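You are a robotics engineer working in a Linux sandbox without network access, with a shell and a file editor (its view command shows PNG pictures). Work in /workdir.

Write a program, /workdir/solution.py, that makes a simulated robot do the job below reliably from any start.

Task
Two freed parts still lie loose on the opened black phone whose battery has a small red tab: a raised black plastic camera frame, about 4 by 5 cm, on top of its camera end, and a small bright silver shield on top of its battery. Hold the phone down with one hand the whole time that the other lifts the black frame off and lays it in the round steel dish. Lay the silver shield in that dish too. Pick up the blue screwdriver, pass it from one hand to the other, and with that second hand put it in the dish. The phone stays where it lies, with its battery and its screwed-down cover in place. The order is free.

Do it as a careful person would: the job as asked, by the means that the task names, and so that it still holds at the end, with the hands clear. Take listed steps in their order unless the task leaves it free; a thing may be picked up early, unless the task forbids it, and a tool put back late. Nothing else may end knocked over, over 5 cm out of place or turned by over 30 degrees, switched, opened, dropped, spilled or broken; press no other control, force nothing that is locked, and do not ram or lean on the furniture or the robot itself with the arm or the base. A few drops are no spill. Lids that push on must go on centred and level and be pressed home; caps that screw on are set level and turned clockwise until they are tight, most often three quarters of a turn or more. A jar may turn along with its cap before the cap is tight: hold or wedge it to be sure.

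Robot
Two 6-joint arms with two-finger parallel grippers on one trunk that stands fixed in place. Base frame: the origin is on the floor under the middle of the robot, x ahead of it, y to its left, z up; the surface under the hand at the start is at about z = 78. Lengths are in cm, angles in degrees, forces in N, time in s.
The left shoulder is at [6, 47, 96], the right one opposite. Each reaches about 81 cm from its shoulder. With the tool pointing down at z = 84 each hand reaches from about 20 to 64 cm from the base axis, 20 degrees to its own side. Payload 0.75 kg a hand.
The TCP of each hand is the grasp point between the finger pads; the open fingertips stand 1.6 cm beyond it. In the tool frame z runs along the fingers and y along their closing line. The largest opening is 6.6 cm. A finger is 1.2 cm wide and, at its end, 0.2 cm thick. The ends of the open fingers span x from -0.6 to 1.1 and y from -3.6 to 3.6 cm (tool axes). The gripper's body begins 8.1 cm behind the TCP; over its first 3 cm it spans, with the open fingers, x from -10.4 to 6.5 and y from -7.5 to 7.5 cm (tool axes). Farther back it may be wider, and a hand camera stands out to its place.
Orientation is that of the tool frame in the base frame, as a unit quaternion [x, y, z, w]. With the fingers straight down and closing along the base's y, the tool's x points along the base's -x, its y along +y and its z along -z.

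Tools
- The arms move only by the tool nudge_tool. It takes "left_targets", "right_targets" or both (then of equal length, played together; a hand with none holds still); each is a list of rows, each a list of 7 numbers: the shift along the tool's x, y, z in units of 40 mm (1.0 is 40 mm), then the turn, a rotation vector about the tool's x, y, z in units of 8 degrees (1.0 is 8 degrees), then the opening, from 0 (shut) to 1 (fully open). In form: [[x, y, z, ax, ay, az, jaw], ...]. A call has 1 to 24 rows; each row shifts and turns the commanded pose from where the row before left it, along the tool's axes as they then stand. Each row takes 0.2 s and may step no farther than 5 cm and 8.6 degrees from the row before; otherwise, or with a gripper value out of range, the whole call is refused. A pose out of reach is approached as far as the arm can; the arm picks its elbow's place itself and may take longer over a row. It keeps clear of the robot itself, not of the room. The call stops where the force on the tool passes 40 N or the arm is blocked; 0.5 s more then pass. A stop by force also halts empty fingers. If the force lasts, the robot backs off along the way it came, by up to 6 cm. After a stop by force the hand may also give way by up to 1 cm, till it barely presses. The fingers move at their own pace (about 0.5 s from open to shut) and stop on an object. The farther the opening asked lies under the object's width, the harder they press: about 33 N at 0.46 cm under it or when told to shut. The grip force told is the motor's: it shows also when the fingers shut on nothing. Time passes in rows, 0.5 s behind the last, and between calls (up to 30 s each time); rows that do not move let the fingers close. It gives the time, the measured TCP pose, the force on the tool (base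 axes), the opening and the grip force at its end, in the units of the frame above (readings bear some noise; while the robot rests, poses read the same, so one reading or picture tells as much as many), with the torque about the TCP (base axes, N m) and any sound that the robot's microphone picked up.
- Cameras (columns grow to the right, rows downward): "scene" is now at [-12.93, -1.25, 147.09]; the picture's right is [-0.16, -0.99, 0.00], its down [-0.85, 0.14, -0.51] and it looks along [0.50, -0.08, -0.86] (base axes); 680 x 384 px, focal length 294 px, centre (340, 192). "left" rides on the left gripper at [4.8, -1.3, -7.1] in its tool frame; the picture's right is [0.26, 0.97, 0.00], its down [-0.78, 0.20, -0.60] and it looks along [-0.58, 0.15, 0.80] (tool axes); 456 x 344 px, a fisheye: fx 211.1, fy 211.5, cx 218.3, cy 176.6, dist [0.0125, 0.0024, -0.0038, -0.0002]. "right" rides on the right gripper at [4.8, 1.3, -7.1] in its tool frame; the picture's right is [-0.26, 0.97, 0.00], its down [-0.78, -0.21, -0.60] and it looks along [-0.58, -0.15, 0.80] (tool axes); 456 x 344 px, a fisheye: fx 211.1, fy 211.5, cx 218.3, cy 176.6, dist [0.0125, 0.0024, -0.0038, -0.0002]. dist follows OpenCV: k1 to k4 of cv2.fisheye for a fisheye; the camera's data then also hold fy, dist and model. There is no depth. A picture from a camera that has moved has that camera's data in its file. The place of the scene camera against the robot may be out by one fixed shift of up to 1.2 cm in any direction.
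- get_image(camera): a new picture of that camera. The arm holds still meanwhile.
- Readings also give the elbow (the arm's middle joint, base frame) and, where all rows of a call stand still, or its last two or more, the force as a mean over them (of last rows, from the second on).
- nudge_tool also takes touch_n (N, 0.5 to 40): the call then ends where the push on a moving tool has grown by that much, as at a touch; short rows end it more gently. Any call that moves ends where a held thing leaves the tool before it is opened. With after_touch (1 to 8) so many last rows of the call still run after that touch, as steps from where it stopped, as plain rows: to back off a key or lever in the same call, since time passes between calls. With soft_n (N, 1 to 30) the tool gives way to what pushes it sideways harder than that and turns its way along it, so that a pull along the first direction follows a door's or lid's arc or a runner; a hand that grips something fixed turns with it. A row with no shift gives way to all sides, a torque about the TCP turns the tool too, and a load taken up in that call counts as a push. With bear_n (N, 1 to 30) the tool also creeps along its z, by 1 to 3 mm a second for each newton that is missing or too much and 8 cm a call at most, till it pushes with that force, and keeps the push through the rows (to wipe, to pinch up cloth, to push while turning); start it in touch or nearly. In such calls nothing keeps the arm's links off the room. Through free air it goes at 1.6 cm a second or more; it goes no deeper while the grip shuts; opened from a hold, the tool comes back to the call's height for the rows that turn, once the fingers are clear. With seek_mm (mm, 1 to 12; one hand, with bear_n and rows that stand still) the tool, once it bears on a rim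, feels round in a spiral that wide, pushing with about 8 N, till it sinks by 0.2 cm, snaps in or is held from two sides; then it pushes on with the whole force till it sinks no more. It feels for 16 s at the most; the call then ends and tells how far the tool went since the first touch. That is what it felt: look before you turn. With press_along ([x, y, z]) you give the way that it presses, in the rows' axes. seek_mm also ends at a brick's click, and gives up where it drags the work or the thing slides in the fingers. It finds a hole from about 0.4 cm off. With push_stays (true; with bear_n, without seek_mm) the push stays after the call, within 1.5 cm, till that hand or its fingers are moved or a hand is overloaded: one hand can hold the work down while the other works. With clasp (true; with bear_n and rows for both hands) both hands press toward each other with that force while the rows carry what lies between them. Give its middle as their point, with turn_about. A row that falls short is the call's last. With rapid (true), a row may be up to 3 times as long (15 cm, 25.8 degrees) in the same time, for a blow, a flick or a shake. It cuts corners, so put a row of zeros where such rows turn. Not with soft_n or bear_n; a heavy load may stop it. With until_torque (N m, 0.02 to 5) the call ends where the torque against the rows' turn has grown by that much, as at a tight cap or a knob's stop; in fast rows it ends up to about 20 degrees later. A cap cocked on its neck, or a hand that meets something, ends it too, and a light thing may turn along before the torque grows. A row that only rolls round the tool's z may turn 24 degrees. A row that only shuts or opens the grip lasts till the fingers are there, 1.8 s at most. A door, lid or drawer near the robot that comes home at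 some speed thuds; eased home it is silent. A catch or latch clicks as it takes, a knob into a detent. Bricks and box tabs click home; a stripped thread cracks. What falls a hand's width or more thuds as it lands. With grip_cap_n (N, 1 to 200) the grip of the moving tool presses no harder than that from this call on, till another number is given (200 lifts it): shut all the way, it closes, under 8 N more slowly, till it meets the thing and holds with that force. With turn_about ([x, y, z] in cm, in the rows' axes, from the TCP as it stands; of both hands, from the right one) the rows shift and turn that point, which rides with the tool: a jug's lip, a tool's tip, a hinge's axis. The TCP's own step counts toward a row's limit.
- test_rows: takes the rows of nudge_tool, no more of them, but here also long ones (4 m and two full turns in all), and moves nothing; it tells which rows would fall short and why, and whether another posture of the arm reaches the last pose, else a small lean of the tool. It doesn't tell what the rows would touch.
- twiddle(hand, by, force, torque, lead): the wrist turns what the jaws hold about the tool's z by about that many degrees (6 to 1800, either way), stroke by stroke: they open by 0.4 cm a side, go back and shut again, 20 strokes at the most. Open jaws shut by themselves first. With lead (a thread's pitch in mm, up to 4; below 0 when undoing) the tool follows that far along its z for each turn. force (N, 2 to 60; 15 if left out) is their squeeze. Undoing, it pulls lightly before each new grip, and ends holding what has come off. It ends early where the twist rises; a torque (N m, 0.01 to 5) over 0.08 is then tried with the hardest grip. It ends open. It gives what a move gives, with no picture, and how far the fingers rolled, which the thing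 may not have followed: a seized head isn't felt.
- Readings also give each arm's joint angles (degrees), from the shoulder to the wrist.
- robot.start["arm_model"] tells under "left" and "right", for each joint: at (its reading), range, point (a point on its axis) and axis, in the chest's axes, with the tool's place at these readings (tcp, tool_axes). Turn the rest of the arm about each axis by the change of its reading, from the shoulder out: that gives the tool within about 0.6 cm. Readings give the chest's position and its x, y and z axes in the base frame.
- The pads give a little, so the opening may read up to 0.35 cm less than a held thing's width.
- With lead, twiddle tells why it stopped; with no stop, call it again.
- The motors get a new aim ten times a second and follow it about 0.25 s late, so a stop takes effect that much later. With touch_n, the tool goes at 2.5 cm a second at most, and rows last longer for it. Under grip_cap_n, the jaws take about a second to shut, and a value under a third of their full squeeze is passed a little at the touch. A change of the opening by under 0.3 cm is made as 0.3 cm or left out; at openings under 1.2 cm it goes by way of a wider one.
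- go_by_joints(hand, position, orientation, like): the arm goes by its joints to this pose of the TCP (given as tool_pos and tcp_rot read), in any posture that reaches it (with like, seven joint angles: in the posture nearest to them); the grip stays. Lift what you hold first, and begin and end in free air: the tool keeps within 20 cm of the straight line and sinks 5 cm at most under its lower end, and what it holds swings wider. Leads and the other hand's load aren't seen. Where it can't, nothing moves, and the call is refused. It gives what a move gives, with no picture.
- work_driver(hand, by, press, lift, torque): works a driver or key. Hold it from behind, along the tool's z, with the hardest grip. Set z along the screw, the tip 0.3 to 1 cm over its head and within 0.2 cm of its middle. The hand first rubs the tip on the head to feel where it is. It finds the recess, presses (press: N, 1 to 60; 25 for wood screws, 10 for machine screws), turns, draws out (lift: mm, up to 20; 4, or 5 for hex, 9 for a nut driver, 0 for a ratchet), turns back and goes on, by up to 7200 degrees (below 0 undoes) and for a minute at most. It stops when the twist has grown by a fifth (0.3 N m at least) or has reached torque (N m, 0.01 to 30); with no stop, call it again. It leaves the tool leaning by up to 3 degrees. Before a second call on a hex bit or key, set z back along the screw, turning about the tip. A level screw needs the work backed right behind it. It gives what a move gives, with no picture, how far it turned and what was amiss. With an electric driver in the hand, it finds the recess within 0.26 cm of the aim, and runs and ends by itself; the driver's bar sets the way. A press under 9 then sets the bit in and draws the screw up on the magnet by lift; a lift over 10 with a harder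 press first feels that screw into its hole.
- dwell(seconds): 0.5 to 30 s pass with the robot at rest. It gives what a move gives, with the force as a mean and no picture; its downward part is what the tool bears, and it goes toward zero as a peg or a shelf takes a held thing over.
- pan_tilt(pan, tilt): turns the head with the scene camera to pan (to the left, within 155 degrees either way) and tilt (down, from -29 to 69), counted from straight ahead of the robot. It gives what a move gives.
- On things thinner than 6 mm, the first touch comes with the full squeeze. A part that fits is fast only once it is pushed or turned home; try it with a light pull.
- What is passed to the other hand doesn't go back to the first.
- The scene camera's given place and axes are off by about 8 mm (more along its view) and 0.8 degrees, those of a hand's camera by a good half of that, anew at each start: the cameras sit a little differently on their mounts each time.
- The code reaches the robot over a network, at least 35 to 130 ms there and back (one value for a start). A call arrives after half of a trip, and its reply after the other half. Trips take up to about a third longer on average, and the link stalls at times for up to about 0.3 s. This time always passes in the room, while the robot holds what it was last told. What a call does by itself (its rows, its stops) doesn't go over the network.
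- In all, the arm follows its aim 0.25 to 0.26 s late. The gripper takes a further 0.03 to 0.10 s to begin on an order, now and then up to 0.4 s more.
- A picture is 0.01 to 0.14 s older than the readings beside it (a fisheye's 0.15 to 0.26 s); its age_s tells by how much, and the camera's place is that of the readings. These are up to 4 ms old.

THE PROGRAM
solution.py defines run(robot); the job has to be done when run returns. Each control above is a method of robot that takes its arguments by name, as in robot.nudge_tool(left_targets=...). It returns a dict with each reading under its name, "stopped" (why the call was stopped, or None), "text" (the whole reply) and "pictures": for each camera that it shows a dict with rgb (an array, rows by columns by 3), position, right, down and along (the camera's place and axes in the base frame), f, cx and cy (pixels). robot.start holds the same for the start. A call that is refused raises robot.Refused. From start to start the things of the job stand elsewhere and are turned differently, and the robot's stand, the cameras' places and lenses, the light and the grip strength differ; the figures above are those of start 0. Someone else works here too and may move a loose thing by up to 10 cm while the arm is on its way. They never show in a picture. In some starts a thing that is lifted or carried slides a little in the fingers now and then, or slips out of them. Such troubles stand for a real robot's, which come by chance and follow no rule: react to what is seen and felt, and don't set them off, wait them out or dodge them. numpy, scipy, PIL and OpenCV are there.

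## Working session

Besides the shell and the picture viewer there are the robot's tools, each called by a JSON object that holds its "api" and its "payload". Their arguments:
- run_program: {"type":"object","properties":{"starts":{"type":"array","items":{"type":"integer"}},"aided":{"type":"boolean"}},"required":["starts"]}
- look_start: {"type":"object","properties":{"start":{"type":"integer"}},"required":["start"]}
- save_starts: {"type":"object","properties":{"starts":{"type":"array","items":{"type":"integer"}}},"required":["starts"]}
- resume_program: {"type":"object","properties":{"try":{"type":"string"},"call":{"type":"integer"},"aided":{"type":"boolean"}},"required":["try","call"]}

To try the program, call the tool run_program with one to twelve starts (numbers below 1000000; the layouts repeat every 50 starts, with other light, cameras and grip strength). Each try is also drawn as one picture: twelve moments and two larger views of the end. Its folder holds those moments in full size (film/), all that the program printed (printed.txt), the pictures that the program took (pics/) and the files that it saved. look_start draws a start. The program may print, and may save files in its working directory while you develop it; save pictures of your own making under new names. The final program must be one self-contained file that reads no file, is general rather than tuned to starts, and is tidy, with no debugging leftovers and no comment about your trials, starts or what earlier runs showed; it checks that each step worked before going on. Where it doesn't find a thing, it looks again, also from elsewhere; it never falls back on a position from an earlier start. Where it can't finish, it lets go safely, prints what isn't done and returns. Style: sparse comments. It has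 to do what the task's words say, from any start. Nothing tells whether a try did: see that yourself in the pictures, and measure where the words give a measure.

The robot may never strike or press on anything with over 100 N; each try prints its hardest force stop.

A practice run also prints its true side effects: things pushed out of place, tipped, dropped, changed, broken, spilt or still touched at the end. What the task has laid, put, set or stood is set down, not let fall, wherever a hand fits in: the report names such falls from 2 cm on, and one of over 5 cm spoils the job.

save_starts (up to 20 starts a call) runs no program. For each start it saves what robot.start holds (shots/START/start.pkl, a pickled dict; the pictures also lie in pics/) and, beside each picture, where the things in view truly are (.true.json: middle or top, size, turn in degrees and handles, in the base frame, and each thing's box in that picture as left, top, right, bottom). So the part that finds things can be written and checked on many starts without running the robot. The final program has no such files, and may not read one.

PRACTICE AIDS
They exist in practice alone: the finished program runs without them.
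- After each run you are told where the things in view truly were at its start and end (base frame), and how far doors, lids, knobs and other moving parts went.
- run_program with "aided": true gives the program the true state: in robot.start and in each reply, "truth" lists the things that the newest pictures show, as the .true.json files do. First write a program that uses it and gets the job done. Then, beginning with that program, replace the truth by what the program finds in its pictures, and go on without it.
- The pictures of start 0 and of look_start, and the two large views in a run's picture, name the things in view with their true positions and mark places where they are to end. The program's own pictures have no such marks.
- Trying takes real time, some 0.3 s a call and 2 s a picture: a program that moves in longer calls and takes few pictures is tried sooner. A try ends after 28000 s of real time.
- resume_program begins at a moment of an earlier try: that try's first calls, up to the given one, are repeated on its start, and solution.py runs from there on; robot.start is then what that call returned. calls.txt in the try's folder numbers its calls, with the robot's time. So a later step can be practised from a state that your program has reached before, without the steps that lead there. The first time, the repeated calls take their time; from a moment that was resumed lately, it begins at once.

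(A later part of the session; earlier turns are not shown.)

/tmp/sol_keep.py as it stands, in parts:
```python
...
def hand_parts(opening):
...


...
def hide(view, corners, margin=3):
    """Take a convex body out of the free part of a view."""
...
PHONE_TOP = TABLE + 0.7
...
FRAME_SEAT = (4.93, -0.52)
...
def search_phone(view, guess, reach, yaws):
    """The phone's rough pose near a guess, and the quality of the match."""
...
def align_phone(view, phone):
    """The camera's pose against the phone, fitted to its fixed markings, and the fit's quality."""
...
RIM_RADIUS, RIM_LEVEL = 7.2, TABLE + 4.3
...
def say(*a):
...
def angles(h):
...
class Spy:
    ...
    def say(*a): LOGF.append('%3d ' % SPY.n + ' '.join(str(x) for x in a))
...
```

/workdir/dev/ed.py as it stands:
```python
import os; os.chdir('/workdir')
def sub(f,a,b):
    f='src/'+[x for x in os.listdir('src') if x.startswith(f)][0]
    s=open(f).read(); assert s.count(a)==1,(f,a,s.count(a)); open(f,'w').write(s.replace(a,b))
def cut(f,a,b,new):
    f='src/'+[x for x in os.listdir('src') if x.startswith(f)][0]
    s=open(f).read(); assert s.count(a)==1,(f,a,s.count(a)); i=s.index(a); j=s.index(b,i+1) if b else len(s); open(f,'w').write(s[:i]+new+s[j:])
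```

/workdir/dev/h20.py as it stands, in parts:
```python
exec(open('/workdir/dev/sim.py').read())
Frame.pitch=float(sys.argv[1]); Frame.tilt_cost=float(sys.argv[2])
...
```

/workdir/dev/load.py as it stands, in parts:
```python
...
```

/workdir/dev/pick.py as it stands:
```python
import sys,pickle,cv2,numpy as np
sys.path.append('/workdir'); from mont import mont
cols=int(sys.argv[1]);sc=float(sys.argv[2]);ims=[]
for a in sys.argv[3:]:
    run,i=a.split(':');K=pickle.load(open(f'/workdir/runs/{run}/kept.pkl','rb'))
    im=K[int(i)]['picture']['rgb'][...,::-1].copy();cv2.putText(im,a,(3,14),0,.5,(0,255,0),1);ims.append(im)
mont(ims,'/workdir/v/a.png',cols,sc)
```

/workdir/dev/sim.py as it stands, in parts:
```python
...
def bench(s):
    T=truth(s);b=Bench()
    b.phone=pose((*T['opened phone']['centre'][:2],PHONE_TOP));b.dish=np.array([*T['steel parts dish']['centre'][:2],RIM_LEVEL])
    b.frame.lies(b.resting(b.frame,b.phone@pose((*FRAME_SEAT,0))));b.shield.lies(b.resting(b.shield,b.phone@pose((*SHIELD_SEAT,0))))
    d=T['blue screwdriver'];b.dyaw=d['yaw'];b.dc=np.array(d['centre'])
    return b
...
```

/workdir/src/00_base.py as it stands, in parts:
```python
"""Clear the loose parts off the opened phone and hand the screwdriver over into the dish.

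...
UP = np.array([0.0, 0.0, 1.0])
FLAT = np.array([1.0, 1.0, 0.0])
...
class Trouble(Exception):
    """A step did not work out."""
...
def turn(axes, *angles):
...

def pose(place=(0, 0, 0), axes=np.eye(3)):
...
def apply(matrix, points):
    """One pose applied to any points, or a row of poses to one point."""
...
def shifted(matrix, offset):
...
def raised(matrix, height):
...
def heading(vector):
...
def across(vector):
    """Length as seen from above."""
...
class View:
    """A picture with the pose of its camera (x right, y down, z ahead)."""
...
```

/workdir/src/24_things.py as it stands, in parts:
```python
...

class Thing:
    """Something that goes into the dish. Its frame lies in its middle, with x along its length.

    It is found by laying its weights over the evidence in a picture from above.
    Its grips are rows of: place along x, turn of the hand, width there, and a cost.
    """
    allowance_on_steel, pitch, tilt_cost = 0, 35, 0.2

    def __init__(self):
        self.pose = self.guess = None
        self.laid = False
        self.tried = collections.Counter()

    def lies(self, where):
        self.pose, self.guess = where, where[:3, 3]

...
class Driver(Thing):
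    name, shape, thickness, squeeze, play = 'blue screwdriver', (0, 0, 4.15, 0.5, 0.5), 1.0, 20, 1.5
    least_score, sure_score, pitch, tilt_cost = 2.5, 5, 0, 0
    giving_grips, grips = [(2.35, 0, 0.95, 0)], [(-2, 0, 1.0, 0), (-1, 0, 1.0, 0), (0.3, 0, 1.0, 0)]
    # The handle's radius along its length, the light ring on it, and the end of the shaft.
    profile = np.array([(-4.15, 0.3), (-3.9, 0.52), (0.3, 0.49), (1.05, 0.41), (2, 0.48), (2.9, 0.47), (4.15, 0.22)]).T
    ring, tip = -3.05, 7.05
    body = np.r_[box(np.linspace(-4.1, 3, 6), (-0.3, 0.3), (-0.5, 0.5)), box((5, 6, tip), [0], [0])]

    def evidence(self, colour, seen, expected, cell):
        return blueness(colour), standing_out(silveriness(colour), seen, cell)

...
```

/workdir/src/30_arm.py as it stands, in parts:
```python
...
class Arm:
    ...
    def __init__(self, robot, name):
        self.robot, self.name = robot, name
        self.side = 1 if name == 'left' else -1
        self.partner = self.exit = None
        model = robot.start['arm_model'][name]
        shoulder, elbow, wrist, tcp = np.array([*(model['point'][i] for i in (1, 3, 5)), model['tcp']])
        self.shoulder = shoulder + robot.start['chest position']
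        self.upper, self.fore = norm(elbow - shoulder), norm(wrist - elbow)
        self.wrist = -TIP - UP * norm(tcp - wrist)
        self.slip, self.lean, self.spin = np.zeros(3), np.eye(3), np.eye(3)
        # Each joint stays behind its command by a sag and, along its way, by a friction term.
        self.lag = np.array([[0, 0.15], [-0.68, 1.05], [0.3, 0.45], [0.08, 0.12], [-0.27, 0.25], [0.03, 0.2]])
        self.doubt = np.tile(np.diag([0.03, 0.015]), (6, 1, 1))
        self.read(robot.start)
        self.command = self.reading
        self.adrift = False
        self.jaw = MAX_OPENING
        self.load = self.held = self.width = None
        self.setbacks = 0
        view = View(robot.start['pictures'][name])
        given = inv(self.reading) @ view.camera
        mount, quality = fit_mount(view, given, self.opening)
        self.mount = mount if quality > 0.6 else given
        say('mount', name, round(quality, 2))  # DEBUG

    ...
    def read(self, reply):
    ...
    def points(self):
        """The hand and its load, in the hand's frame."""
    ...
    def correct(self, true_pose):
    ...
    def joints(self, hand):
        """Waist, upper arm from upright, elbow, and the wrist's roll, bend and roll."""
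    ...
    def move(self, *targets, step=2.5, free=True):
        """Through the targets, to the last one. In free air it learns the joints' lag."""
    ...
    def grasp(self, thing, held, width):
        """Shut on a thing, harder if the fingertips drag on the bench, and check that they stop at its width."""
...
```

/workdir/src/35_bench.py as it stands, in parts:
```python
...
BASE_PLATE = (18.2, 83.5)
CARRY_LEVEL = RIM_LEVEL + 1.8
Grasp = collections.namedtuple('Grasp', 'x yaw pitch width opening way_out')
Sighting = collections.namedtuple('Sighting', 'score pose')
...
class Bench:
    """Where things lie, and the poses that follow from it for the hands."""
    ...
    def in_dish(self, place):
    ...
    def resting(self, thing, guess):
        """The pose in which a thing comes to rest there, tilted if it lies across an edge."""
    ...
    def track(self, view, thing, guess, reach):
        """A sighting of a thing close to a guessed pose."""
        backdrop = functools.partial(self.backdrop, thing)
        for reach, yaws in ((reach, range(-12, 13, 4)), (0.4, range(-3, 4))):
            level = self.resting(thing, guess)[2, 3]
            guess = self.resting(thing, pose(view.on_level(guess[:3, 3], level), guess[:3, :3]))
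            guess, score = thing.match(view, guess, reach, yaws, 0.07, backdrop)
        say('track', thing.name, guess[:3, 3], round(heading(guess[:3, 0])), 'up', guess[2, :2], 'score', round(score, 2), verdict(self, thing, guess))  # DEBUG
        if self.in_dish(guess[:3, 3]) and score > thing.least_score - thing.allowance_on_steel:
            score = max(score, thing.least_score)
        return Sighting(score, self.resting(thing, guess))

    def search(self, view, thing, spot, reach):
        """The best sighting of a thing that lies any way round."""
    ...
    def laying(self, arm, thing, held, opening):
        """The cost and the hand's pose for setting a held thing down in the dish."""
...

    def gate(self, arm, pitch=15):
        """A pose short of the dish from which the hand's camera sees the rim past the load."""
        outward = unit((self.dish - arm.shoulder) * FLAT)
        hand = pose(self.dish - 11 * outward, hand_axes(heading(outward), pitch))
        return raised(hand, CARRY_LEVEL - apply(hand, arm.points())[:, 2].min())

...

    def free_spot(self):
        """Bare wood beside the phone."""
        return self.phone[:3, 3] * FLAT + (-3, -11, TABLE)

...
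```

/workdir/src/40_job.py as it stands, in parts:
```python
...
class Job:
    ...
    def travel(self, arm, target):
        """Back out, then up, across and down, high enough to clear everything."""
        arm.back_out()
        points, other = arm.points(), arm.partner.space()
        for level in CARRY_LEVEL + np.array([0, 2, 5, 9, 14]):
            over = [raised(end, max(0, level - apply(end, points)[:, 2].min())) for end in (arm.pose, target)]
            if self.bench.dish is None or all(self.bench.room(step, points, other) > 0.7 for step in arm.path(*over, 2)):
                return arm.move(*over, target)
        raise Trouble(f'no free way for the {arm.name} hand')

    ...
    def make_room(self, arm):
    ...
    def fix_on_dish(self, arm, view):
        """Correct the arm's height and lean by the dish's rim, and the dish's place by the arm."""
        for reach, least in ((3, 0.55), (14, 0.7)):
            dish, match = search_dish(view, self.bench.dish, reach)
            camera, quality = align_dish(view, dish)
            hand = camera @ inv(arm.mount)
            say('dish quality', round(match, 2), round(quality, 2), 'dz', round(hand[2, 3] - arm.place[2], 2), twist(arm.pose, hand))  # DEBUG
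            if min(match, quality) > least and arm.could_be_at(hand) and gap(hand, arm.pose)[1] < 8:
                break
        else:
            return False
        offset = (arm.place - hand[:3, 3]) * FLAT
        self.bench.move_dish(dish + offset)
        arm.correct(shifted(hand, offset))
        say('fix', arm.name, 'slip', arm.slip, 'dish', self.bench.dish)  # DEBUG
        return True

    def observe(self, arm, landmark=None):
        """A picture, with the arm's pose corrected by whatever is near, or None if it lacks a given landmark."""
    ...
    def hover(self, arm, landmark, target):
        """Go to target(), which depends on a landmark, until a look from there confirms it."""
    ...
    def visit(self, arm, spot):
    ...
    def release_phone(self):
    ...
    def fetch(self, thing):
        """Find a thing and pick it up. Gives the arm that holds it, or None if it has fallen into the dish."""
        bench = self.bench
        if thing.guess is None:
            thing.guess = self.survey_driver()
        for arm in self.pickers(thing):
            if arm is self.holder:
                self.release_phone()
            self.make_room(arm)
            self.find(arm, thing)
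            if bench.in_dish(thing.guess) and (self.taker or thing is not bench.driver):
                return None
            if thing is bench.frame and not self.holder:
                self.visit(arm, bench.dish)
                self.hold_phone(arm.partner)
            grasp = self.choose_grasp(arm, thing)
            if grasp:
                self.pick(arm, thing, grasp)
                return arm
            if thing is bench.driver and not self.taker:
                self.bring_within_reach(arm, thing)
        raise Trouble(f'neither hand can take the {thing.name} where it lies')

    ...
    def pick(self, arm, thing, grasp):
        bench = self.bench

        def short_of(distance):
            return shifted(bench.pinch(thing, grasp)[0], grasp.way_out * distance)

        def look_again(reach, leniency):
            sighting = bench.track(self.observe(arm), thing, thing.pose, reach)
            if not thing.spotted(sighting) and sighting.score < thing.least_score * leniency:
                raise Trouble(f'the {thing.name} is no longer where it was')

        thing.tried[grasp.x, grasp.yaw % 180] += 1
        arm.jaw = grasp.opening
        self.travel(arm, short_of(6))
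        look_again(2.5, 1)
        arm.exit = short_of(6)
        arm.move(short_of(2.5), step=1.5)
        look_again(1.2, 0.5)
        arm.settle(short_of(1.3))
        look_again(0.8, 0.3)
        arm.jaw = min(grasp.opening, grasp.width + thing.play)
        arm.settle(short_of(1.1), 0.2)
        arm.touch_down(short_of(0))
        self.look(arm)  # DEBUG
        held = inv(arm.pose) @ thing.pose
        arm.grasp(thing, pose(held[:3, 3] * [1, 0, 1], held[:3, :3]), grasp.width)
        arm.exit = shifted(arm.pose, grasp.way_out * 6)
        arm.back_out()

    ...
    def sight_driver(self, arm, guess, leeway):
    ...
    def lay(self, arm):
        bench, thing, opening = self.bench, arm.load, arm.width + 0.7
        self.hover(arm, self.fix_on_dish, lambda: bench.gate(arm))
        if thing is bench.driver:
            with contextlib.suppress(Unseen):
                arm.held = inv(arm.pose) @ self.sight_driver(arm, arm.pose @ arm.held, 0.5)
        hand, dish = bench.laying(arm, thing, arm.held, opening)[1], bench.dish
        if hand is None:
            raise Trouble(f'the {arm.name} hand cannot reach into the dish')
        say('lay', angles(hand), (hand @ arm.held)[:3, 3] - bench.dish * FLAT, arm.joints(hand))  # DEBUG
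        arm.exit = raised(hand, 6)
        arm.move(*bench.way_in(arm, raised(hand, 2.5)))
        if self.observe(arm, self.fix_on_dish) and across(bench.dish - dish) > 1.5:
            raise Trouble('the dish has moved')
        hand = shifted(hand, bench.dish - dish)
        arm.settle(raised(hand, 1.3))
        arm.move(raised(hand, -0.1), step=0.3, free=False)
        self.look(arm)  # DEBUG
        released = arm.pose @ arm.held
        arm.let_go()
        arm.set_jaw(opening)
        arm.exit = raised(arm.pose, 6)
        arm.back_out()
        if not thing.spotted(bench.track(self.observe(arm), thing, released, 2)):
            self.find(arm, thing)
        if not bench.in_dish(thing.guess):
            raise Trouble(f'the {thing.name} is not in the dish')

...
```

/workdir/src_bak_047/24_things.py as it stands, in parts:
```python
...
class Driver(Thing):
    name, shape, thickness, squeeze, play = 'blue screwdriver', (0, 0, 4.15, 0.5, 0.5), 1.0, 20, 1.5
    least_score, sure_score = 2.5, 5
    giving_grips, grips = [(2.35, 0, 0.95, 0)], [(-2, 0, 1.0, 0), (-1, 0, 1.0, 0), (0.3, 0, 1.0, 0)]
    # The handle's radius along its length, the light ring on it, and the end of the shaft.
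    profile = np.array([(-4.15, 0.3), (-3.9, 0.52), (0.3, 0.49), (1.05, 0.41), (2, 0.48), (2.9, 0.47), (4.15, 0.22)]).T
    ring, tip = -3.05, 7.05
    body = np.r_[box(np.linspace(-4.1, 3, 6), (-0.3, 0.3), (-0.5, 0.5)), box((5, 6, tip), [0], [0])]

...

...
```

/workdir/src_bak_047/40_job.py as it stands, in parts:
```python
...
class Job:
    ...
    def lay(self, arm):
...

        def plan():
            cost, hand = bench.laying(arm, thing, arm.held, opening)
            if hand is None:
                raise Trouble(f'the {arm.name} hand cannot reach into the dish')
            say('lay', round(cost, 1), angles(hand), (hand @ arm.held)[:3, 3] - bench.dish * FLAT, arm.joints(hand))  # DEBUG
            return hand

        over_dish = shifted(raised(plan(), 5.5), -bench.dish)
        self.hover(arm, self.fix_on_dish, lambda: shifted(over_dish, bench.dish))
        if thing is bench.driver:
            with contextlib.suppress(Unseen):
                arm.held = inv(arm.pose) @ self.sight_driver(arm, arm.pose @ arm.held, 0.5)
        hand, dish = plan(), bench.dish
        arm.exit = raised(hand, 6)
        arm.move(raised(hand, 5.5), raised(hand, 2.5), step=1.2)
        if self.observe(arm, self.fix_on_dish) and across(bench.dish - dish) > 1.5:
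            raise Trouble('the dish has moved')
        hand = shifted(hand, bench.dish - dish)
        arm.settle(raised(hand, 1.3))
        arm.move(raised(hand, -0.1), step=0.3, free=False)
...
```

View /workdir/v/a.png

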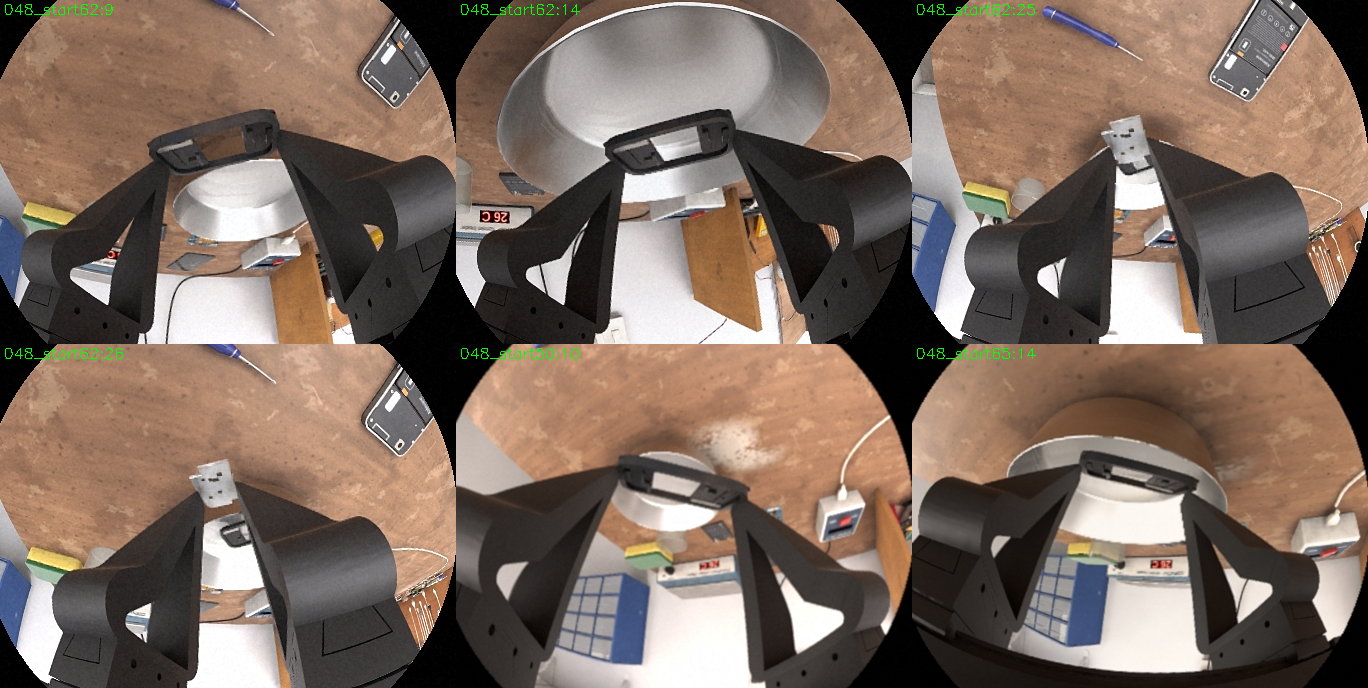

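```bash
cd /workdir; cat > dev/dz2.py <<'E'
import glob,re,sys,numpy as np
R=[]
for f in sorted(sum((glob.glob(f'/workdir/runs/{p}*/log.txt') for p in sys.argv[1:]),[])):
    L=open(f).read().split('\n'); visit=phone=None; held=False; lay=False
    for l in L:
        if 'TROUBLE' in l: break
        if ' hold ' in l: held=True
        if ' lay ' in l: lay=True
        g=re.search(r'fix (\w+) slip \[(.*?)\] dish',l)
        if g and not held: visit=(g[1],float(g[2].split()[2]))
        h=re.search(r'fix (\w+) shift.*slip \[(.*?)\] at',l)
        if h and visit and h[1]==visit[0] and not lay: phone=float(h[2].split()[2])
        if g and lay and visit: R.append((visit[1],phone,float(g[2].split()[2]))); break
R=np.array(R); print(len(R))
for n,p in (('visit',R[:,0]),('phone',R[:,1]),('mean',R[:,:2].mean(1)),('min',R[:,:2].min(1))):
    e=R[:,2]-p; print(n,e.mean().round(2),e.std().round(2),np.sort(e)[[0,1,2,-2,-1]].round(2))
E
python dev/dz2.py 028 029 031 043 040; grep -h -A14 "grasp .* black" runs/048_start*/log.txt | grep -E "grasp|track" | cut -c1-130 | head -30
```

```text
38
 23 grasp left black frame 9.5 Grasp(x=0, yaw=270, pitch=45, width=5.7, opening=6.6, way_out=array([0., 0., 1.]))
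 26 track black frame [40.71  9.78 78.9 ] -2 up [0. 0.] score 3.55 ERR [0.29 0.04 0.  ] yaw -2 (tilt 0)
 29 track black frame [40.71  9.71 78.9 ] -6 up [0. 0.] score 2.67 ERR [ 0.29 -0.03 -0.  ] yaw -6 (tilt 0)
 23 grasp left black frame 2.0 Grasp(x=1, yaw=0, pitch=35, width=4.0, opening=5.8, way_out=array([0., 0., 1.]))
 26 track black frame [46.06  9.18 78.9 ] 0 up [0. 0.] score 3.88 ERR [ 0.21 -0.02  0.  ] yaw 0 (tilt 0)
 29 track black frame [46.06  9.18 78.9 ] 0 up [0. 0.] score 4.22 ERR [ 0.21 -0.02  0.  ] yaw 0 (tilt 0)
 46 grasp left black frame 1.5 Grasp(x=0, yaw=0, pitch=30, width=4.0, opening=5.8, way_out=array([0., 0., 1.]))
 49 track black frame [46.49  9.51 78.9 ] -10 up [0. 0.] score 4.63 ERR [0.04 0.   0.  ] yaw 0 (tilt 0)
 52 track black frame [46.77  9.46 78.9 ] -9 up [0. 0.] score 5.59 ERR [ 0.22 -0.04  0.  ] yaw 1 (tilt 0)
 23 grasp right black frame 2.1 Grasp(x=0, yaw=90, pitch=35, width=5.7, opening=6.6, way_out=array([0., 0., 1.]))
 26 track black frame [40.96 -0.73 78.9 ] 4 up [0. 0.] score 2.94 ERR [0.1  0.04 0.  ] yaw 4 (tilt 0)
 29 track black frame [40.95 -0.66 78.9 ] 5 up [0. 0.] score 3.27 ERR [0.09 0.11 0.  ] yaw 5 (tilt 0)
 23 grasp left black frame 4.6 Grasp(x=0, yaw=270, pitch=40, width=5.7, opening=6.6, way_out=array([0., 0., 1.]))
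 26 track black frame [41.03  3.71 78.9 ] 0 up [0. 0.] score 3.62 ERR [0.08 0.13 0.  ] yaw 0 (tilt 0)
 29 track black frame [41.1   3.71 78.9 ] -3 up [0. 0.] score 2.86 ERR [0.15 0.13 0.  ] yaw -3 (tilt 0)
 23 grasp right black frame 1.6 Grasp(x=0, yaw=90, pitch=35, width=5.7, opening=6.6, way_out=array([0., 0., 1.]))
 26 track black frame [41.52  3.49 78.9 ] 3 up [0. 0.] score 2.44 ERR [0.15 0.04 0.  ] yaw 3 (tilt 0)
 29 track black frame [41.51  3.56 78.9 ] 4 up [0. 0.] score 2.95 ERR [ 0.15  0.11 -0.  ] yaw 4 (tilt 0)
 23 grasp left black frame 4.1 Grasp(x=0, yaw=270, pitch=40, width=5.7, opening=6.6, way_out=array([0., 0., 1.]))
 26 track black frame [41.08  3.93 78.9 ] -1 up [0. 0.] score 3.42 ERR [0.22 0.06 0.  ] yaw -1 (tilt 0)
 29 track black frame [41.15  3.93 78.9 ] -5 up [0. 0.] score 2.4 ERR [0.19 0.06 0.  ] yaw -5 (tilt 0)Traceback (most recent call last):
  File "/workdir/dev/dz2.py", line 15, in <module>
    for n,p in (('visit',R[:,0]),('phone',R[:,1]),('mean',R[:,:2].mean(1)),('min',R[:,:2].min(1))):
                                                          ~~~~~~~~~~~~^^^
    ret = umr_sum(arr, axis, dtype, out, keepdims, where=where)
TypeError: unsupported operand type(s) for +: 'float' and 'NoneType'
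```

```bash
cd /workdir; sed -i 's/if g and lay and visit: /if g and lay and visit and phone is not None: /' dev/dz2.py; python dev/dz2.py 028 029 031 043 040; grep -h -E "EXP|dish quality|fix|move" runs/048_start65/log.txt | awk '$1>=41 && $1<=62' | cut -c1-140
```

```text
36
visit 0.0 0.12 [-0.42 -0.2  -0.17  0.18  0.29]
phone -0.16 0.27 [-0.85 -0.63 -0.59  0.36  0.39]
mean -0.08 0.16 [-0.43 -0.4  -0.32  0.2   0.26]
min 0.05 0.15 [-0.42 -0.2  -0.14  0.36  0.39]
 41 move left to [40.64  3.26 84.86] off [-0.06  0.1  -0.51] 0.3 F [-0.84 -0.49 -8.92] w 5.59 effort 0.11
 42 move left to [47.93  3.3  84.93] off [0.03 0.1  0.06] 0.3 F [-15.66  18.    -0.73] w 5.59 effort 0.33
 44 dish quality 0.48 0.77 dz -0.8 [-0.17  4.27  0.06]
 44 dish quality 0.51 0.8 dz -0.9 [ 0.29  3.91 -0.07]
 45 move left to [42.96  3.38 93.  ] off [ 0.32  0.02 -0.24] 0.5 F [ 15.65 -18.26  -0.14] w 5.59 effort 0.06
 47 dish quality 0.66 1.0 dz -1.07 [ 1.35  4.17 -0.32]
 47 fix left slip [ 0.59 -0.61 -0.61] dish [56.38 -4.85 82.3 ]
 48 move left to [48.72  3.04 84.93] off [ 0.07 -0.04 -0.01] 0.4 F [-14.57  15.19   0.47] w 5.59 effort 0.15
 50 dish quality 0.76 0.74 dz 0.23 [-1.76  0.48  0.47]
 50 fix left slip [ 0.59 -0.61 -0.38] dish [56.7  -4.79 82.3 ]
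 52 EXP gate black  r 11.3/12.1 z 85.26/84.9 tilt 29
 53 move left to [52.19 -0.35 83.36] off [-0.1  -0.19  0.02] 0.7 F [-16.28  16.34   2.02] w 5.59 effort 0.34
 55 EXP step5 black  r 6.5/7.2 z 83.50/83.0 tilt 18
 56 move left to [54.21 -2.34 82.24] off [-0.04  0.02  0.09] 0.2 F [-14.1   14.16   3.2 ] w 5.59 effort 0.55
 58 EXP step8 black  r 3.8/4.4 z 82.41/81.8 tilt 20
 59 move left to [56.91 -5.01 82.24] off [-0.13 -0.13 -0.13] 0.6 F [-17.98  18.7    4.02] w 5.59 effort 1.28
 61 EXP step12 black  r 0.2/0.6 z 82.16/81.4 tilt 12
```

```bash
cd /workdir; rm -f v/a.png; for s in 50 62 65 71 77; do grep -B1 -m1 "jaw .* 0 5\.[56]" runs/048_start$s/log.txt | head -1 | awk -v s=$s '{printf "048_start%s:%s ", s, $3}'; done > v/l.txt; cat v/l.txt; python dev/pick.py 3 1.0 $(cat v/l.txt) 048_start77:5; grep -n "FRAME_SHAPE\|FRAME_SEAT\|SHIELD_SHAPE" src/20_phone.py
```

```text
048_start50:8 048_start62:8 048_start65:8 048_start71:8 048_start77:8 6:FRAME_SEAT = (4.93, -0.52)
7:FRAME_SHAPE = (0, 0, 2.85, 2.0, 0.8)
9:SHIELD_SHAPE = (0, 0, 1.81, 0.9, 0)
41:        patches = patches + [(0.26, *FRAME_SEAT, *FRAME_SHAPE[2:]), (0.85, *SHIELD_SEAT, *SHIELD_SHAPE[2:])]
74:                 & (outside(points, *FRAME_SEAT, *FRAME_SHAPE[2:]) > 0.3)
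75:                 & (outside(points, *SHIELD_SEAT, *SHIELD_SHAPE[2:]) > 0.25))
```

View /workdir/v/a.png

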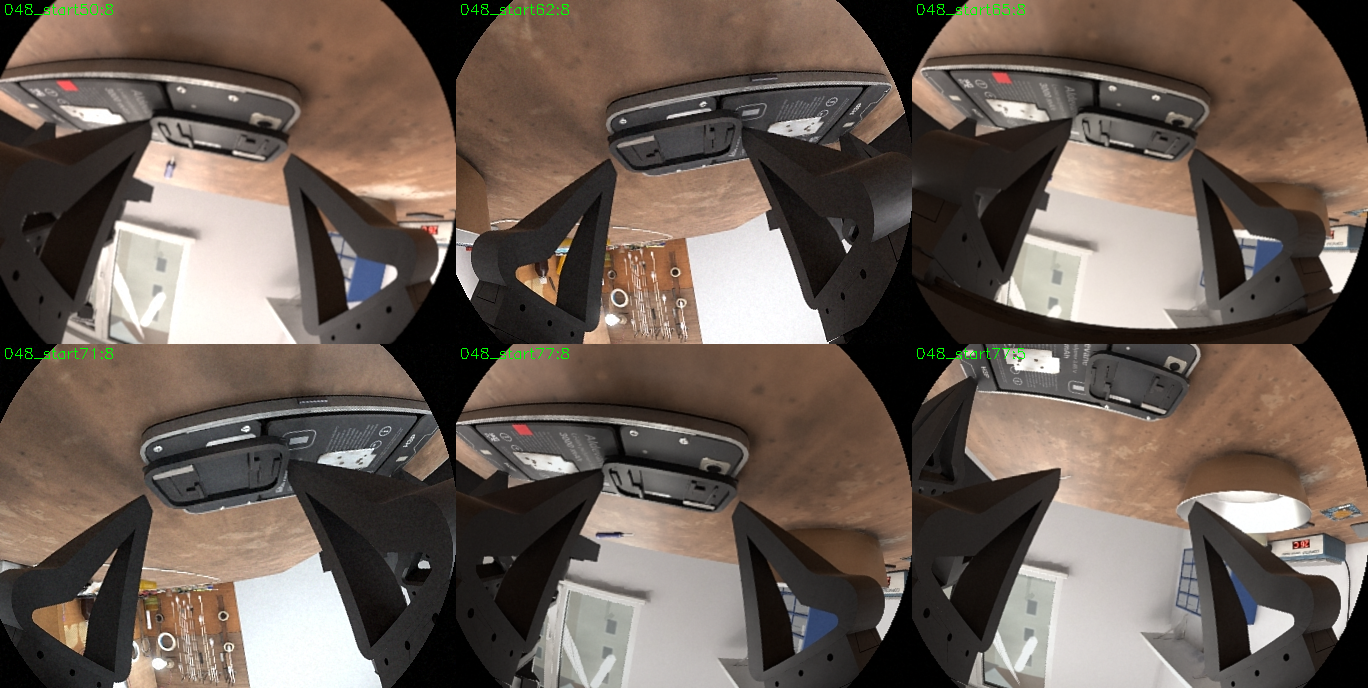

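```bash
cd /workdir; python - <<'E'
exec(open('/workdir/dev/ed.py').read())
cut('35',"    def gate(self","    def free_spot",'''    def carried(self, arm, hand):
        """The same pose at the height for crossing the rim: low, so that a load which slips has little way to fall."""
        headroom = arm.load.headroom if arm.load and arm.sag_at_dish is not None else HEADROOM
        return raised(hand, RIM_LEVEL + headroom - apply(hand, arm.points())[:, 2].min())

''')
sub('35',"CARRY_LEVEL = RIM_LEVEL + 1.8\n","")
sub('24',"class Thing:","HEADROOM = 1.8\n\n\nclass Thing:")
sub('24',"    allowance_on_steel, pitch, tilt_cost = 0, 35, 0.2\n","    allowance_on_steel, pitch, tilt_cost, headroom = 0, 35, 0.2, 0.95\n")
sub('24',"    least_score, sure_score, pitch, tilt_cost = 2.5, 5, 0, 0\n","    least_score, sure_score = 2.5, 5\n    pitch, tilt_cost, headroom = 0, 0, HEADROOM\n")
sub('30',"self.partner = self.exit = None","self.partner = self.exit = self.sag_at_dish = None")
sub('40',"""        for level in CARRY_LEVEL + np.array([0, 2, 5, 9, 14]):
            over = [raised(end, max(0, level - apply(end, points)[:, 2].min())) for end in (arm.pose, target)]
""","""        for extra in (0, 2, 5, 9, 14):
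            over = [max(end, raised(self.bench.carried(arm, end), extra), key=lambda hand: hand[2, 3])
                    for end in (arm.pose, target)]
""")
sub('40',"""        arm.correct(shifted(hand, offset))
""","""        arm.correct(shifted(hand, offset))
        if across(arm.place - self.bench.dish) < RIM_RADIUS:
            arm.sag_at_dish = -arm.slip[2]
""")
cut('40',"        self.hover(arm, self.fix_on_dish, lambda: bench.gate","        if self.observe(arm, self.fix_on_dish) and across(bench.dish","""
        def plan():
            hand = bench.laying(arm, thing, arm.held, opening)[1]
            if hand is None:
                raise Trouble(f'the {arm.name} hand cannot reach into the dish')
            say('lay', angles(hand), (hand @ arm.held)[:3, 3] - bench.dish * FLAT, arm.joints(hand))  # DEBUG
            return hand

        if arm.sag_at_dish is not None:
            arm.slip[2] = -arm.sag_at_dish
        over_dish = shifted(bench.carried(arm, plan()), -bench.dish)
        self.hover(arm, self.fix_on_dish, lambda: shifted(over_dish, bench.dish))
        if thing is bench.driver:
            with contextlib.suppress(Unseen):
                arm.held = inv(arm.pose) @ self.sight_driver(arm, arm.pose @ arm.held, 0.5)
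        hand, dish = plan(), bench.dish
        arm.exit = raised(hand, 6)
        arm.move(bench.carried(arm, hand), raised(hand, 2.5), step=1.2)
""")
sub('40',"""        arm.exit = shifted(arm.pose, grasp.way_out * 6)
""","""        arm.exit = shifted(arm.pose, grasp.way_out * 4.6)
""")
sub('40',"""            if arm is self.holder:
                self.release_phone()
            self.make_room(arm)
""","""            self.make_room(arm)
            if arm is self.holder:
                self.release_phone()
""")
sub('35',"""        if self.in_dish(guess[:3, 3]) and score > thing.least_score - thing.allowance_on_steel:
""","""        likely = self.in_dish(guess[:3, 3]) and across(thing.guess - self.dish) < RIM_RADIUS + 1
        if likely and score > thing.least_score - thing.allowance_on_steel:
""")
E
sed -n 1,62p src/20_phone.py; cat > dev/h21.py <<'E'
import glob,re,sys,numpy as np
R={}
for f in sorted(sum((glob.glob(f'/workdir/runs/{p}*/log.txt') for p in sys.argv[1:]),[])):
    g=None;n=0
    for l in open(f):
        if 'TROUBLE' in l or ' lay ' in l: break
        m=re.search(r'grasp (\w+) black.*yaw=(\d+), pitch=(\S+),',l)
        if m: g=(m[1],m[2])
        m=re.search(r'track black.*ERR \[(.*?)\] yaw (\S+)',l)
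        if m and g:
            n+=1
            if n==3: R.setdefault(g,[]).append([*map(float,m[1].split()),float(m[2])])
for k,v in R.items(): print(k,len(v),np.mean(v,0).round(2),np.std(v,0).round(2))
E
python dev/h21.py 028 029 031 043 048
```

```text
# ---------------------------------------------------------------- the phone

# The phone's frame lies in the middle of its top face, with x toward the camera end.
PHONE_TOP = TABLE + 0.7
PHONE_SHAPE = (0, 0, 7.33, 3.59, 0.9)
FRAME_SEAT = (4.93, -0.52)
FRAME_SHAPE = (0, 0, 2.85, 2.0, 0.8)
SHIELD_SEAT = (-1.44, -0.02)
SHIELD_SHAPE = (0, 0, 1.81, 0.9, 0)
# Brightness, then middle, half sizes and corner radius, in the order of painting.
PHONE_PATCHES = [
    (0.80, *PHONE_SHAPE), (0.29, 0, 0, 7.15, 3.36, 0.75), (0.45, -7.3, -0.03, 0.2, 0.44, 0),
    (0.16, -0.92, 0, 3.92, 3.33, 0), (0.29, -0.92, 0, 3.72, 3.05, 0.2),
    (0.88, -6.03, 0.55, 0.44, 0.26, 0), (0.58, -5.28, -1.3, 0.22, 0.57, 0),
    (0.55, -3.92, 2.1, 0.39, 0.38, 0), (0.37, -3.85, -0.55, 0.16, 1.8, 0), (0.35, -1.05, 0.05, 1.12, 2.5, 0),
    (0.55, -1.26, 2.72, 0.43, 0.38, 0), (0.46, 0.7, 1.48, 0.19, 1.08, 0), (0.37, 1.2, 1.0, 0.12, 1.6, 0),
    (0.44, 1.85, 1.33, 0.18, 1.23, 0), (0.42, 1.53, -1.91, 0.77, 0.59, 0.3), (0.29, 1.53, -1.91, 0.62, 0.44, 0.2),
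    (0.78, 1.5, -1.91, 0.4, 0.21, 0), (0.55, 2.7, -1.78, 0.23, 0.42, 0), (0.88, 4.14, -2.3, 0.89, 0.43, 0.2),
    (0.60, 6.8, -1.24, 0.38, 1.22, 0.1), (0.29, 6.85, -1.24, 0.28, 1.07, 0),
    (0.75, 6.43, 1.8, 0.56, 0.53, 0.2), (0.18, 6.48, 1.78, 0.27, 0.27, 0.27), (0.60, 3.87, 1.93, 0.1, 0.1, 0.1),
    *[(0.82, x, y, 0.16, 0.16, 0.16) for x, y in ((3.63, 3.08), (5.22, 3.08), (3.6, -3.1), (6.55, -3.1))],
    *[(value, -2.85, y, r, r, r) for y in (2.12, 1.07, -1.02, -2.08) for value, r in ((0.55, 0.37), (0.33, 0.28))]]
PHONE_TRACK = [(-6.5, 3.25), (-6.5, 1.35), (-6.95, 1.03), (-6.95, -0.02),
               (-6.27, -0.57), (-6.27, -1.8), (-6.82, -1.92), (-6.82, -3.25)]


def outside(points, x, y, half_x, half_y, radius):
    """Signed distance from a rounded rectangle."""
    a, b = np.abs(points[..., 0] - x) - half_x + radius, np.abs(points[..., 1] - y) - half_y + radius
    return np.hypot(np.maximum(a, 0), np.maximum(b, 0)) + np.minimum(np.maximum(a, b), 0) - radius


def within(distance, cell):
    return ramp(distance, cell / 2, -cell / 2)


def draw_phone(points, cell, loose_parts=False):
    image = np.full(points.shape[:2], 0.52)
    patches = PHONE_PATCHES
    if loose_parts:
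        patches = patches + [(0.26, *FRAME_SEAT, *FRAME_SHAPE[2:]), (0.85, *SHIELD_SEAT, *SHIELD_SHAPE[2:])]
    for value, *shape in patches:
        image += (value - image) * within(outside(points, *shape), cell)
    track = np.full(image.shape, np.inf)
    for a, b in zip(np.array(PHONE_TRACK), np.array(PHONE_TRACK[1:])):
        along = np.clip((points[..., :2] - a) @ (b - a) / ((b - a) @ (b - a)), 0, 1)
        track = np.minimum(track, norm(points[..., :2] - a - along[..., None] * (b - a), axis=-1))
    return (image + 0.025 / cell * np.clip(1 - track / cell, 0, 1)).astype(np.float32)


def search_phone(view, guess, reach, yaws):
    """The phone's rough pose near a guess, and the quality of the match."""
    cell = 0.25
    template = blur(draw_phone(plane_grid(8, 4.5, cell), cell, True), 1)
    best = (guess, -1)
    for yaw in yaws:
        frame = guess @ pose(axes=turn('z', yaw))
        colour, seen = view.sample(apply(frame, plane_grid(8 + reach, 4.5 + reach, cell)))
        score = correlate(blur(colour.mean(2), 0.8), seen, template)
        _, value, _, (i, j) = cv2.minMaxLoc(score)
        if value > best[1]:
            best = (frame @ pose((i * cell - reach, j * cell - reach, 0)), value)
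('left', '0') 30 [0.26 0.06 0.   0.33] [0.06 0.07 0.   0.75]
('right', '0') 10 [0.28 0.06 0.   0.5 ] [0.06 0.07 0.   0.81]
('right', '90') 5 [0.13 0.04 0.   4.6 ] [0.04 0.06 0.   1.02]
('left', '270') 3 [ 0.11  0.08  0.   -8.  ] [0.02 0.03 0.   1.63]
```

```bash
cd /workdir; sed -n 140,200p src/00_base.py; cat > dev/h22.py <<'E'
exec(open('/workdir/dev/sim.py').read())
import re
orig=Thing.match
def run(face,items):
    def match(self,view,guess,reach,yaws,cell,backdrop):
        g,s=orig(self,view,guess@pose(UP*face),reach,yaws,cell,backdrop); return g@pose(-UP*face),s
    Thing.match=match
    out={}
    for key,b,view,true in items:
        s=b.track(view,b.frame,true,1.2)
        out.setdefault(key,[]).append([*(s.pose[:2,3]-true[:2,3]),(heading(s.pose[:3,0])-heading(true[:3,0])+90)%180-90,s.score])
    for k,v in sorted(out.items()): print(face,k,len(v),np.mean(v,0).round(2),np.std(v,0).round(2))
items=[]
for f in sorted(glob.glob('/workdir/runs/048*/log.txt'))+sorted(glob.glob('/workdir/runs/043*/log.txt'))[:5]:
    K=pickle.load(open(f.replace('log.txt','kept.pkl'),'rb')); g=None; n=0
    for l in open(f):
        if 'TROUBLE' in l or ' lay ' in l or n>=3: break
        m=re.search(r'grasp (\w+) black.*yaw=(\d+), pitch=(\S+),',l)
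        if m: g=(m[1],m[2])
        m=re.search(r' pic (\d+)',l)
        if m and g:
            n+=1; k=K[int(m[1])]; T=k['truth']; b=Bench()
            b.phone=pose((*T['opened phone']['centre'][:2],PHONE_TOP),turn('z',T['opened phone']['yaw']+90)); b.dish=np.array([*T['steel parts dish']['centre'][:2],RIM_LEVEL])
            view=View(k['picture'],k['camera'])
            for part in hand_parts(k['opening'])[:4]: hide(view,apply(k['pose'],part))
            cam,q=align_phone(view,search_phone(view,b.phone,4,range(-12,13,4))[0]); view.camera=b.phone@cam
            true=b.resting(b.frame,b.phone@pose((*FRAME_SEAT,0))); b.frame.guess=true[:3,3]
            items.append(((g[1],n),b,view,true))
for face in (0,0.1,0.2,0.3): run(face,items)
E
export OMP_NUM_THREADS=1; python dev/h22.py
```

```text
class View:
    """A picture with the pose of its camera (x right, y down, z ahead)."""

    def __init__(self, picture, camera=None):
        self.picture = picture
        self.rgb = balanced(np.asarray(picture['rgb'], np.float32) / 255)
        self.focal = np.array([picture['f'], picture.get('fy', picture['f'])])
        self.centre = np.array([picture['cx'], picture['cy']])
        self.fisheye = picture['dist'] if picture.get('model') == 'fisheye' else None
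        if camera is None:
            axes = np.array([picture['right'], picture['down'], picture['along']]).T
            camera = pose(picture['position'], Rotation.from_matrix(axes).as_matrix())
        self.camera = camera
        rows, columns = np.indices(self.rgb.shape[:2])
        off_centre = np.hypot(columns - self.centre[0], rows - self.centre[1]) / self.focal[0]
        self.free = (off_centre < (np.inf if self.fisheye is None else LENS_ANGLE)).astype(np.float32)

    def stretch(self, angle):
        return np.polyval([*self.fisheye[::-1], 1], angle ** 2)

    def project(self, points, camera=None):
        q = apply(inv(self.camera if camera is None else camera), points)
        if self.fisheye is None:
            return q[..., :2] / np.maximum(q[..., 2:], 1e-3) * self.focal + self.centre
        radius = np.hypot(q[..., 0], q[..., 1]) + 1e-9
        angle = np.minimum(np.arctan2(radius, q[..., 2]), 1.5)
        return q[..., :2] * (angle * self.stretch(angle) / radius)[..., None] * self.focal + self.centre

    def rays(self, pixels):
        m = (np.asarray(pixels, float) - self.centre) / self.focal
        radius = norm(m, axis=-1, keepdims=True) + 1e-9
        angle = np.arctan(radius) if self.fisheye is None else radius
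        if self.fisheye is not None:
            for _ in range(5):
                angle = radius / self.stretch(angle)
        return np.concatenate([m * np.sin(angle) / radius, np.cos(angle)], -1) @ self.camera[:3, :3].T

    def on_level(self, points, z):
        """Where the lines of sight through the points reach a height."""
        eye = self.camera[:3, 3]
        return eye + (points - eye) * (z - eye[2]) / (points[..., 2:] - eye[2])

    def sample(self, points, camera=None):
        """Colours at a grid of points, and whether each is in free view."""
        u, v = np.moveaxis(self.project(points, camera).astype(np.float32), -1, 0)
        return cv2.remap(self.rgb, u, v, cv2.INTER_LINEAR), cv2.remap(self.free, u, v, cv2.INTER_LINEAR)


def plane_grid(half_x, half_y, cell):
    x, y = np.meshgrid(np.arange(-half_x, half_x + 1e-6, cell), np.arange(-half_y, half_y + 1e-6, cell))
    return np.stack([x, y, np.zeros_like(x)], -1)


def blur(image, sigma):
    return cv2.GaussianBlur(image.astype(np.float32), (0, 0), sigma)


def correlate(image, seen, template):
    """Normalised correlation over the seen pixels only."""
    def total(a, b):
        return cv2.matchTemplate(a.astype(np.float32), b.astype(np.float32), cv2.TM_CCORR)
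0 ('0', 1) 6 [ 0.15 -0.    0.    4.  ] [0.03 0.   0.   0.15]
0 ('0', 2) 6 [0.2  0.04 0.17 4.31] [0.03 0.04 0.37 0.21]
0 ('0', 3) 6 [-0.1   0.06  2.5   3.76] [0.7  0.04 5.59 1.51]
0 ('270', 1) 3 [ 0.12  0.07 -1.67  3.52] [0.03 0.   0.47 0.11]
0 ('270', 2) 3 [ 0.16  0.05 -4.33  2.64] [0.03 0.03 1.25 0.17]
0 ('270', 3) 3 [ 0.07  0.07 -8.    1.46] [0.   0.   1.63 0.29]
0 ('90', 1) 2 [0.07 0.   2.5  2.69] [0.   0.   0.5  0.25]
0 ('90', 2) 2 [0.07 0.   4.   3.14] [0.   0.   0.   0.12]
0 ('90', 3) 2 [0.07 0.07 4.5  3.24] [0.   0.   0.5  0.02]
0.1 ('0', 1) 6 [ 0.11  0.01 -0.17  3.94] [0.04 0.03 0.37 0.17]
0.1 ('0', 2) 6 [0.13 0.04 0.   4.25] [0.03 0.04 0.   0.2 ]
0.1 ('0', 3) 6 [-0.2  -0.01  2.33  3.68] [0.67 0.13 5.68 1.6 ]
0.1 ('270', 1) 3 [ 0.07  0.16 -1.    3.44] [0.   0.03 0.82 0.07]
0.1 ('270', 2) 3 [ 0.09  0.23 -4.67  2.61] [0.03 0.03 1.25 0.17]
0.1 ('270', 3) 3 [ 0.05  0.33 -8.    1.42] [0.04 0.03 1.63 0.28]
0.1 ('90', 1) 2 [ 0.07 -0.07  2.5   2.63] [0.   0.   0.5  0.26]
0.1 ('90', 2) 2 [ 0.   -0.07  3.5   3.15] [0.   0.   0.5  0.11]
0.1 ('90', 3) 2 [ 0.   -0.07  4.    3.36] [0.   0.   0.   0.03]
0.2 ('0', 1) 6 [0.05 0.01 0.   3.88] [0.03 0.03 0.   0.13]
0.2 ('0', 2) 6 [ 0.04  0.04 -0.33  4.21] [0.04 0.04 0.47 0.21]
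0.2 ('0', 3) 6 [-0.3  -0.25 -1.5   3.48] [0.65 0.6  3.35 1.91]
0.2 ('270', 1) 3 [ 0.02  0.28 -1.    3.48] [0.03 0.   0.82 0.08]
0.2 ('270', 2) 3 [ 0.02  0.42 -4.33  2.61] [0.03 0.   1.25 0.15]
0.2 ('270', 3) 3 [ 0.    0.56 -7.67  1.43] [0.   0.06 2.05 0.31]
0.2 ('90', 1) 2 [ 0.   -0.14  2.    2.62] [0.   0.   0.   0.28]
0.2 ('90', 2) 2 [-0.   -0.18  3.    3.12] [0.   0.03 1.   0.14]
0.2 ('90', 3) 2 [-0.   -0.21  4.    3.31] [0. 0. 0. 0.]
0.3 ('0', 1) 6 [-0.01  0.01 -0.17  3.86] [0.03 0.03 0.37 0.08]
0.3 ('0', 2) 6 [-0.06  0.01  0.    4.1 ] [0.05 0.03 0.   0.19]
0.3 ('0', 3) 6 [-0.37 -0.24 -1.5   3.28] [0.6  0.63 2.5  2.14]
0.3 ('270', 1) 3 [-0.02  0.4  -1.    3.36] [0.03 0.03 0.82 0.09]
0.3 ('270', 2) 3 [ 0.    0.58 -5.    2.54] [0.   0.03 0.82 0.15]
0.3 ('270', 3) 3 [-0.05  0.72 -7.67  1.37] [0.04 0.09 2.05 0.31]
0.3 ('90', 1) 2 [-0.04 -0.21  1.5   2.55] [0.04 0.   0.5  0.3 ]
0.3 ('90', 2) 2 [-0.07 -0.28  2.    2.98] [0.   0.   0.   0.11]
0.3 ('90', 3) 2 [-0.07 -0.31  3.5   3.19] [0.   0.03 0.5  0.06]
```

```bash
cd /workdir; awk '$1>=23 && $1<=72' runs/048_start56/log.txt | grep -E "track|grasp|jaw|TROUBLE|stopped|move|pic" | cut -c1-140 | head -44; rm -f v/a.png; python dev/pick.py 3 1.0 048_start56:7 048_start56:8 048_start65:7
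```

```text
 23 grasp left black frame 2.0 Grasp(x=1, yaw=0, pitch=35, width=4.0, opening=5.8, way_out=array([0., 0., 1.]))
 24 move left to [47.39  9.25 84.98] off [-0.06  0.21 -0.47] 0.7 F [ 12.28 -14.45  -5.48] w 5.79 effort 0.1
 26 pic 5 left
 26 track black frame [46.06  9.18 78.9 ] 0 up [0. 0.] score 3.88 ERR [ 0.21 -0.02  0.  ] yaw 0 (tilt 0)
 27 move left to [47.46  9.18 81.48] off [0.02 0.06 0.05] 0.2 F [ 2.18 -4.85  4.99] w 5.79 effort 0.11
 29 pic 6 left
 29 track black frame [46.06  9.18 78.9 ] 0 up [0. 0.] score 4.22 ERR [ 0.21 -0.02  0.  ] yaw 0 (tilt 0)
 30 move left to [47.46  9.18 80.28] off [ 0.1  -0.09  0.13] 0.5 F [-6.86  9.14  4.29] w 5.79 effort 0.12
 32 pic 7 left
 32 track black frame [46.13  9.18 78.9 ] 1 up [0. 0.] score 4.62 ERR [ 0.28 -0.02  0.  ] yaw 1 (tilt 0)
 33 move left to [47.53  9.21 80.08] off [0.04 0.17 0.01] 0.3 F [-10.82  14.02   3.15] w 5.18 effort 0.12
 34 move left to [47.53  9.21 79.03] off [-0.09  0.08 -0.03] 0.3 F [-1.4   2.43  5.33] w 5.18 effort 0.12
 37 pic 8 left
 39 jaw left 0 3.87
 40    [call 40] nudge_tool stopped in row 10 (left hand): the held thing left the tool; the commanded pose is now the measured one
 40 TROUBLE the black frame slipped out of the left hand
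 43 jaw left 6.6 6.59
 44 move left to [44.64 10.64 85.  ] off [ 0.06 -0.06  0.2 ] 0.5 F [-17.26  15.12  -1.41] w 6.59 effort 0.02
 46 pic 9 left
 46 track black frame [46.71  9.54 78.9 ] -10 up [0. 0.] score 5.46 ERR [0.26 0.04 0.  ] yaw 0 (tilt 0)
 46 track black frame [46.63  9.49 78.9 ] 172 up [0. 0.] score 3.57 ERR [ 0.18 -0.02  0.  ] yaw 182 (tilt 0)
 46 grasp left black frame 1.5 Grasp(x=0, yaw=0, pitch=30, width=4.0, opening=5.8, way_out=array([0., 0., 1.]))
 47 move left to [47.12  9.47 84.94] off [-0.06 -0.12  0.03] 0.5 F [ 12.91 -14.41  -3.46] w 5.79 effort 0.06
 49 pic 10 left
 49 track black frame [46.49  9.51 78.9 ] -10 up [0. 0.] score 4.63 ERR [0.04 0.   0.  ] yaw 0 (tilt 0)
 50 move left to [46.9   9.44 81.44] off [ 0.02 -0.04  0.16] 0.5 F [ 2.57 -4.35  5.72] w 5.79 effort 0.07
 52 pic 11 left
 52 track black frame [46.77  9.46 78.9 ] -9 up [0. 0.] score 5.59 ERR [ 0.22 -0.04  0.  ] yaw 1 (tilt 0)
 53 move left to [47.18  9.4  80.24] off [ 0.01 -0.06  0.1 ] 0.4 F [-9.98 12.29  4.17] w 5.79 effort 0.08
 55 pic 12 left
 55 track black frame [46.56  9.49 78.9 ] -9 up [0. 0.] score 5.16 ERR [ 0.01 -0.01  0.  ] yaw 1 (tilt 0)
 56 move left to [46.97  9.43 80.04] off [-0.01 -0.1  -0.01] 0.3 F [-9.82 12.16  2.02] w 5.18 effort 0.07
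 57 move left to [46.97  9.43 78.99] off [-0.04 -0.03  0.05] 0.3 F [ 3.43 -3.88  5.34] w 5.18 effort 0.1
 61 pic 13 left
 63 jaw left 0 3.94
 64 move left to [46.8   9.33 84.76] off [-0.03  0.08 -0.05] 0.2 F [-2.11  2.28 -8.9 ] w 3.94 effort 0.06
 65 move left to [49.52 11.47 84.8 ] off [-0.06 -0.05  0.06] 0.2 F [-16.6   12.57  -0.85] w 3.94 effort 0.0
 67 pic 14 left
 69 pic 15 left
 70 move left to [53.26  9.09 83.33] off [-0.06 -0.01 -0.02] 0.5 F [-16.69  12.8    1.62] w 3.94 effort 0.0
 72 pic 16 left
```

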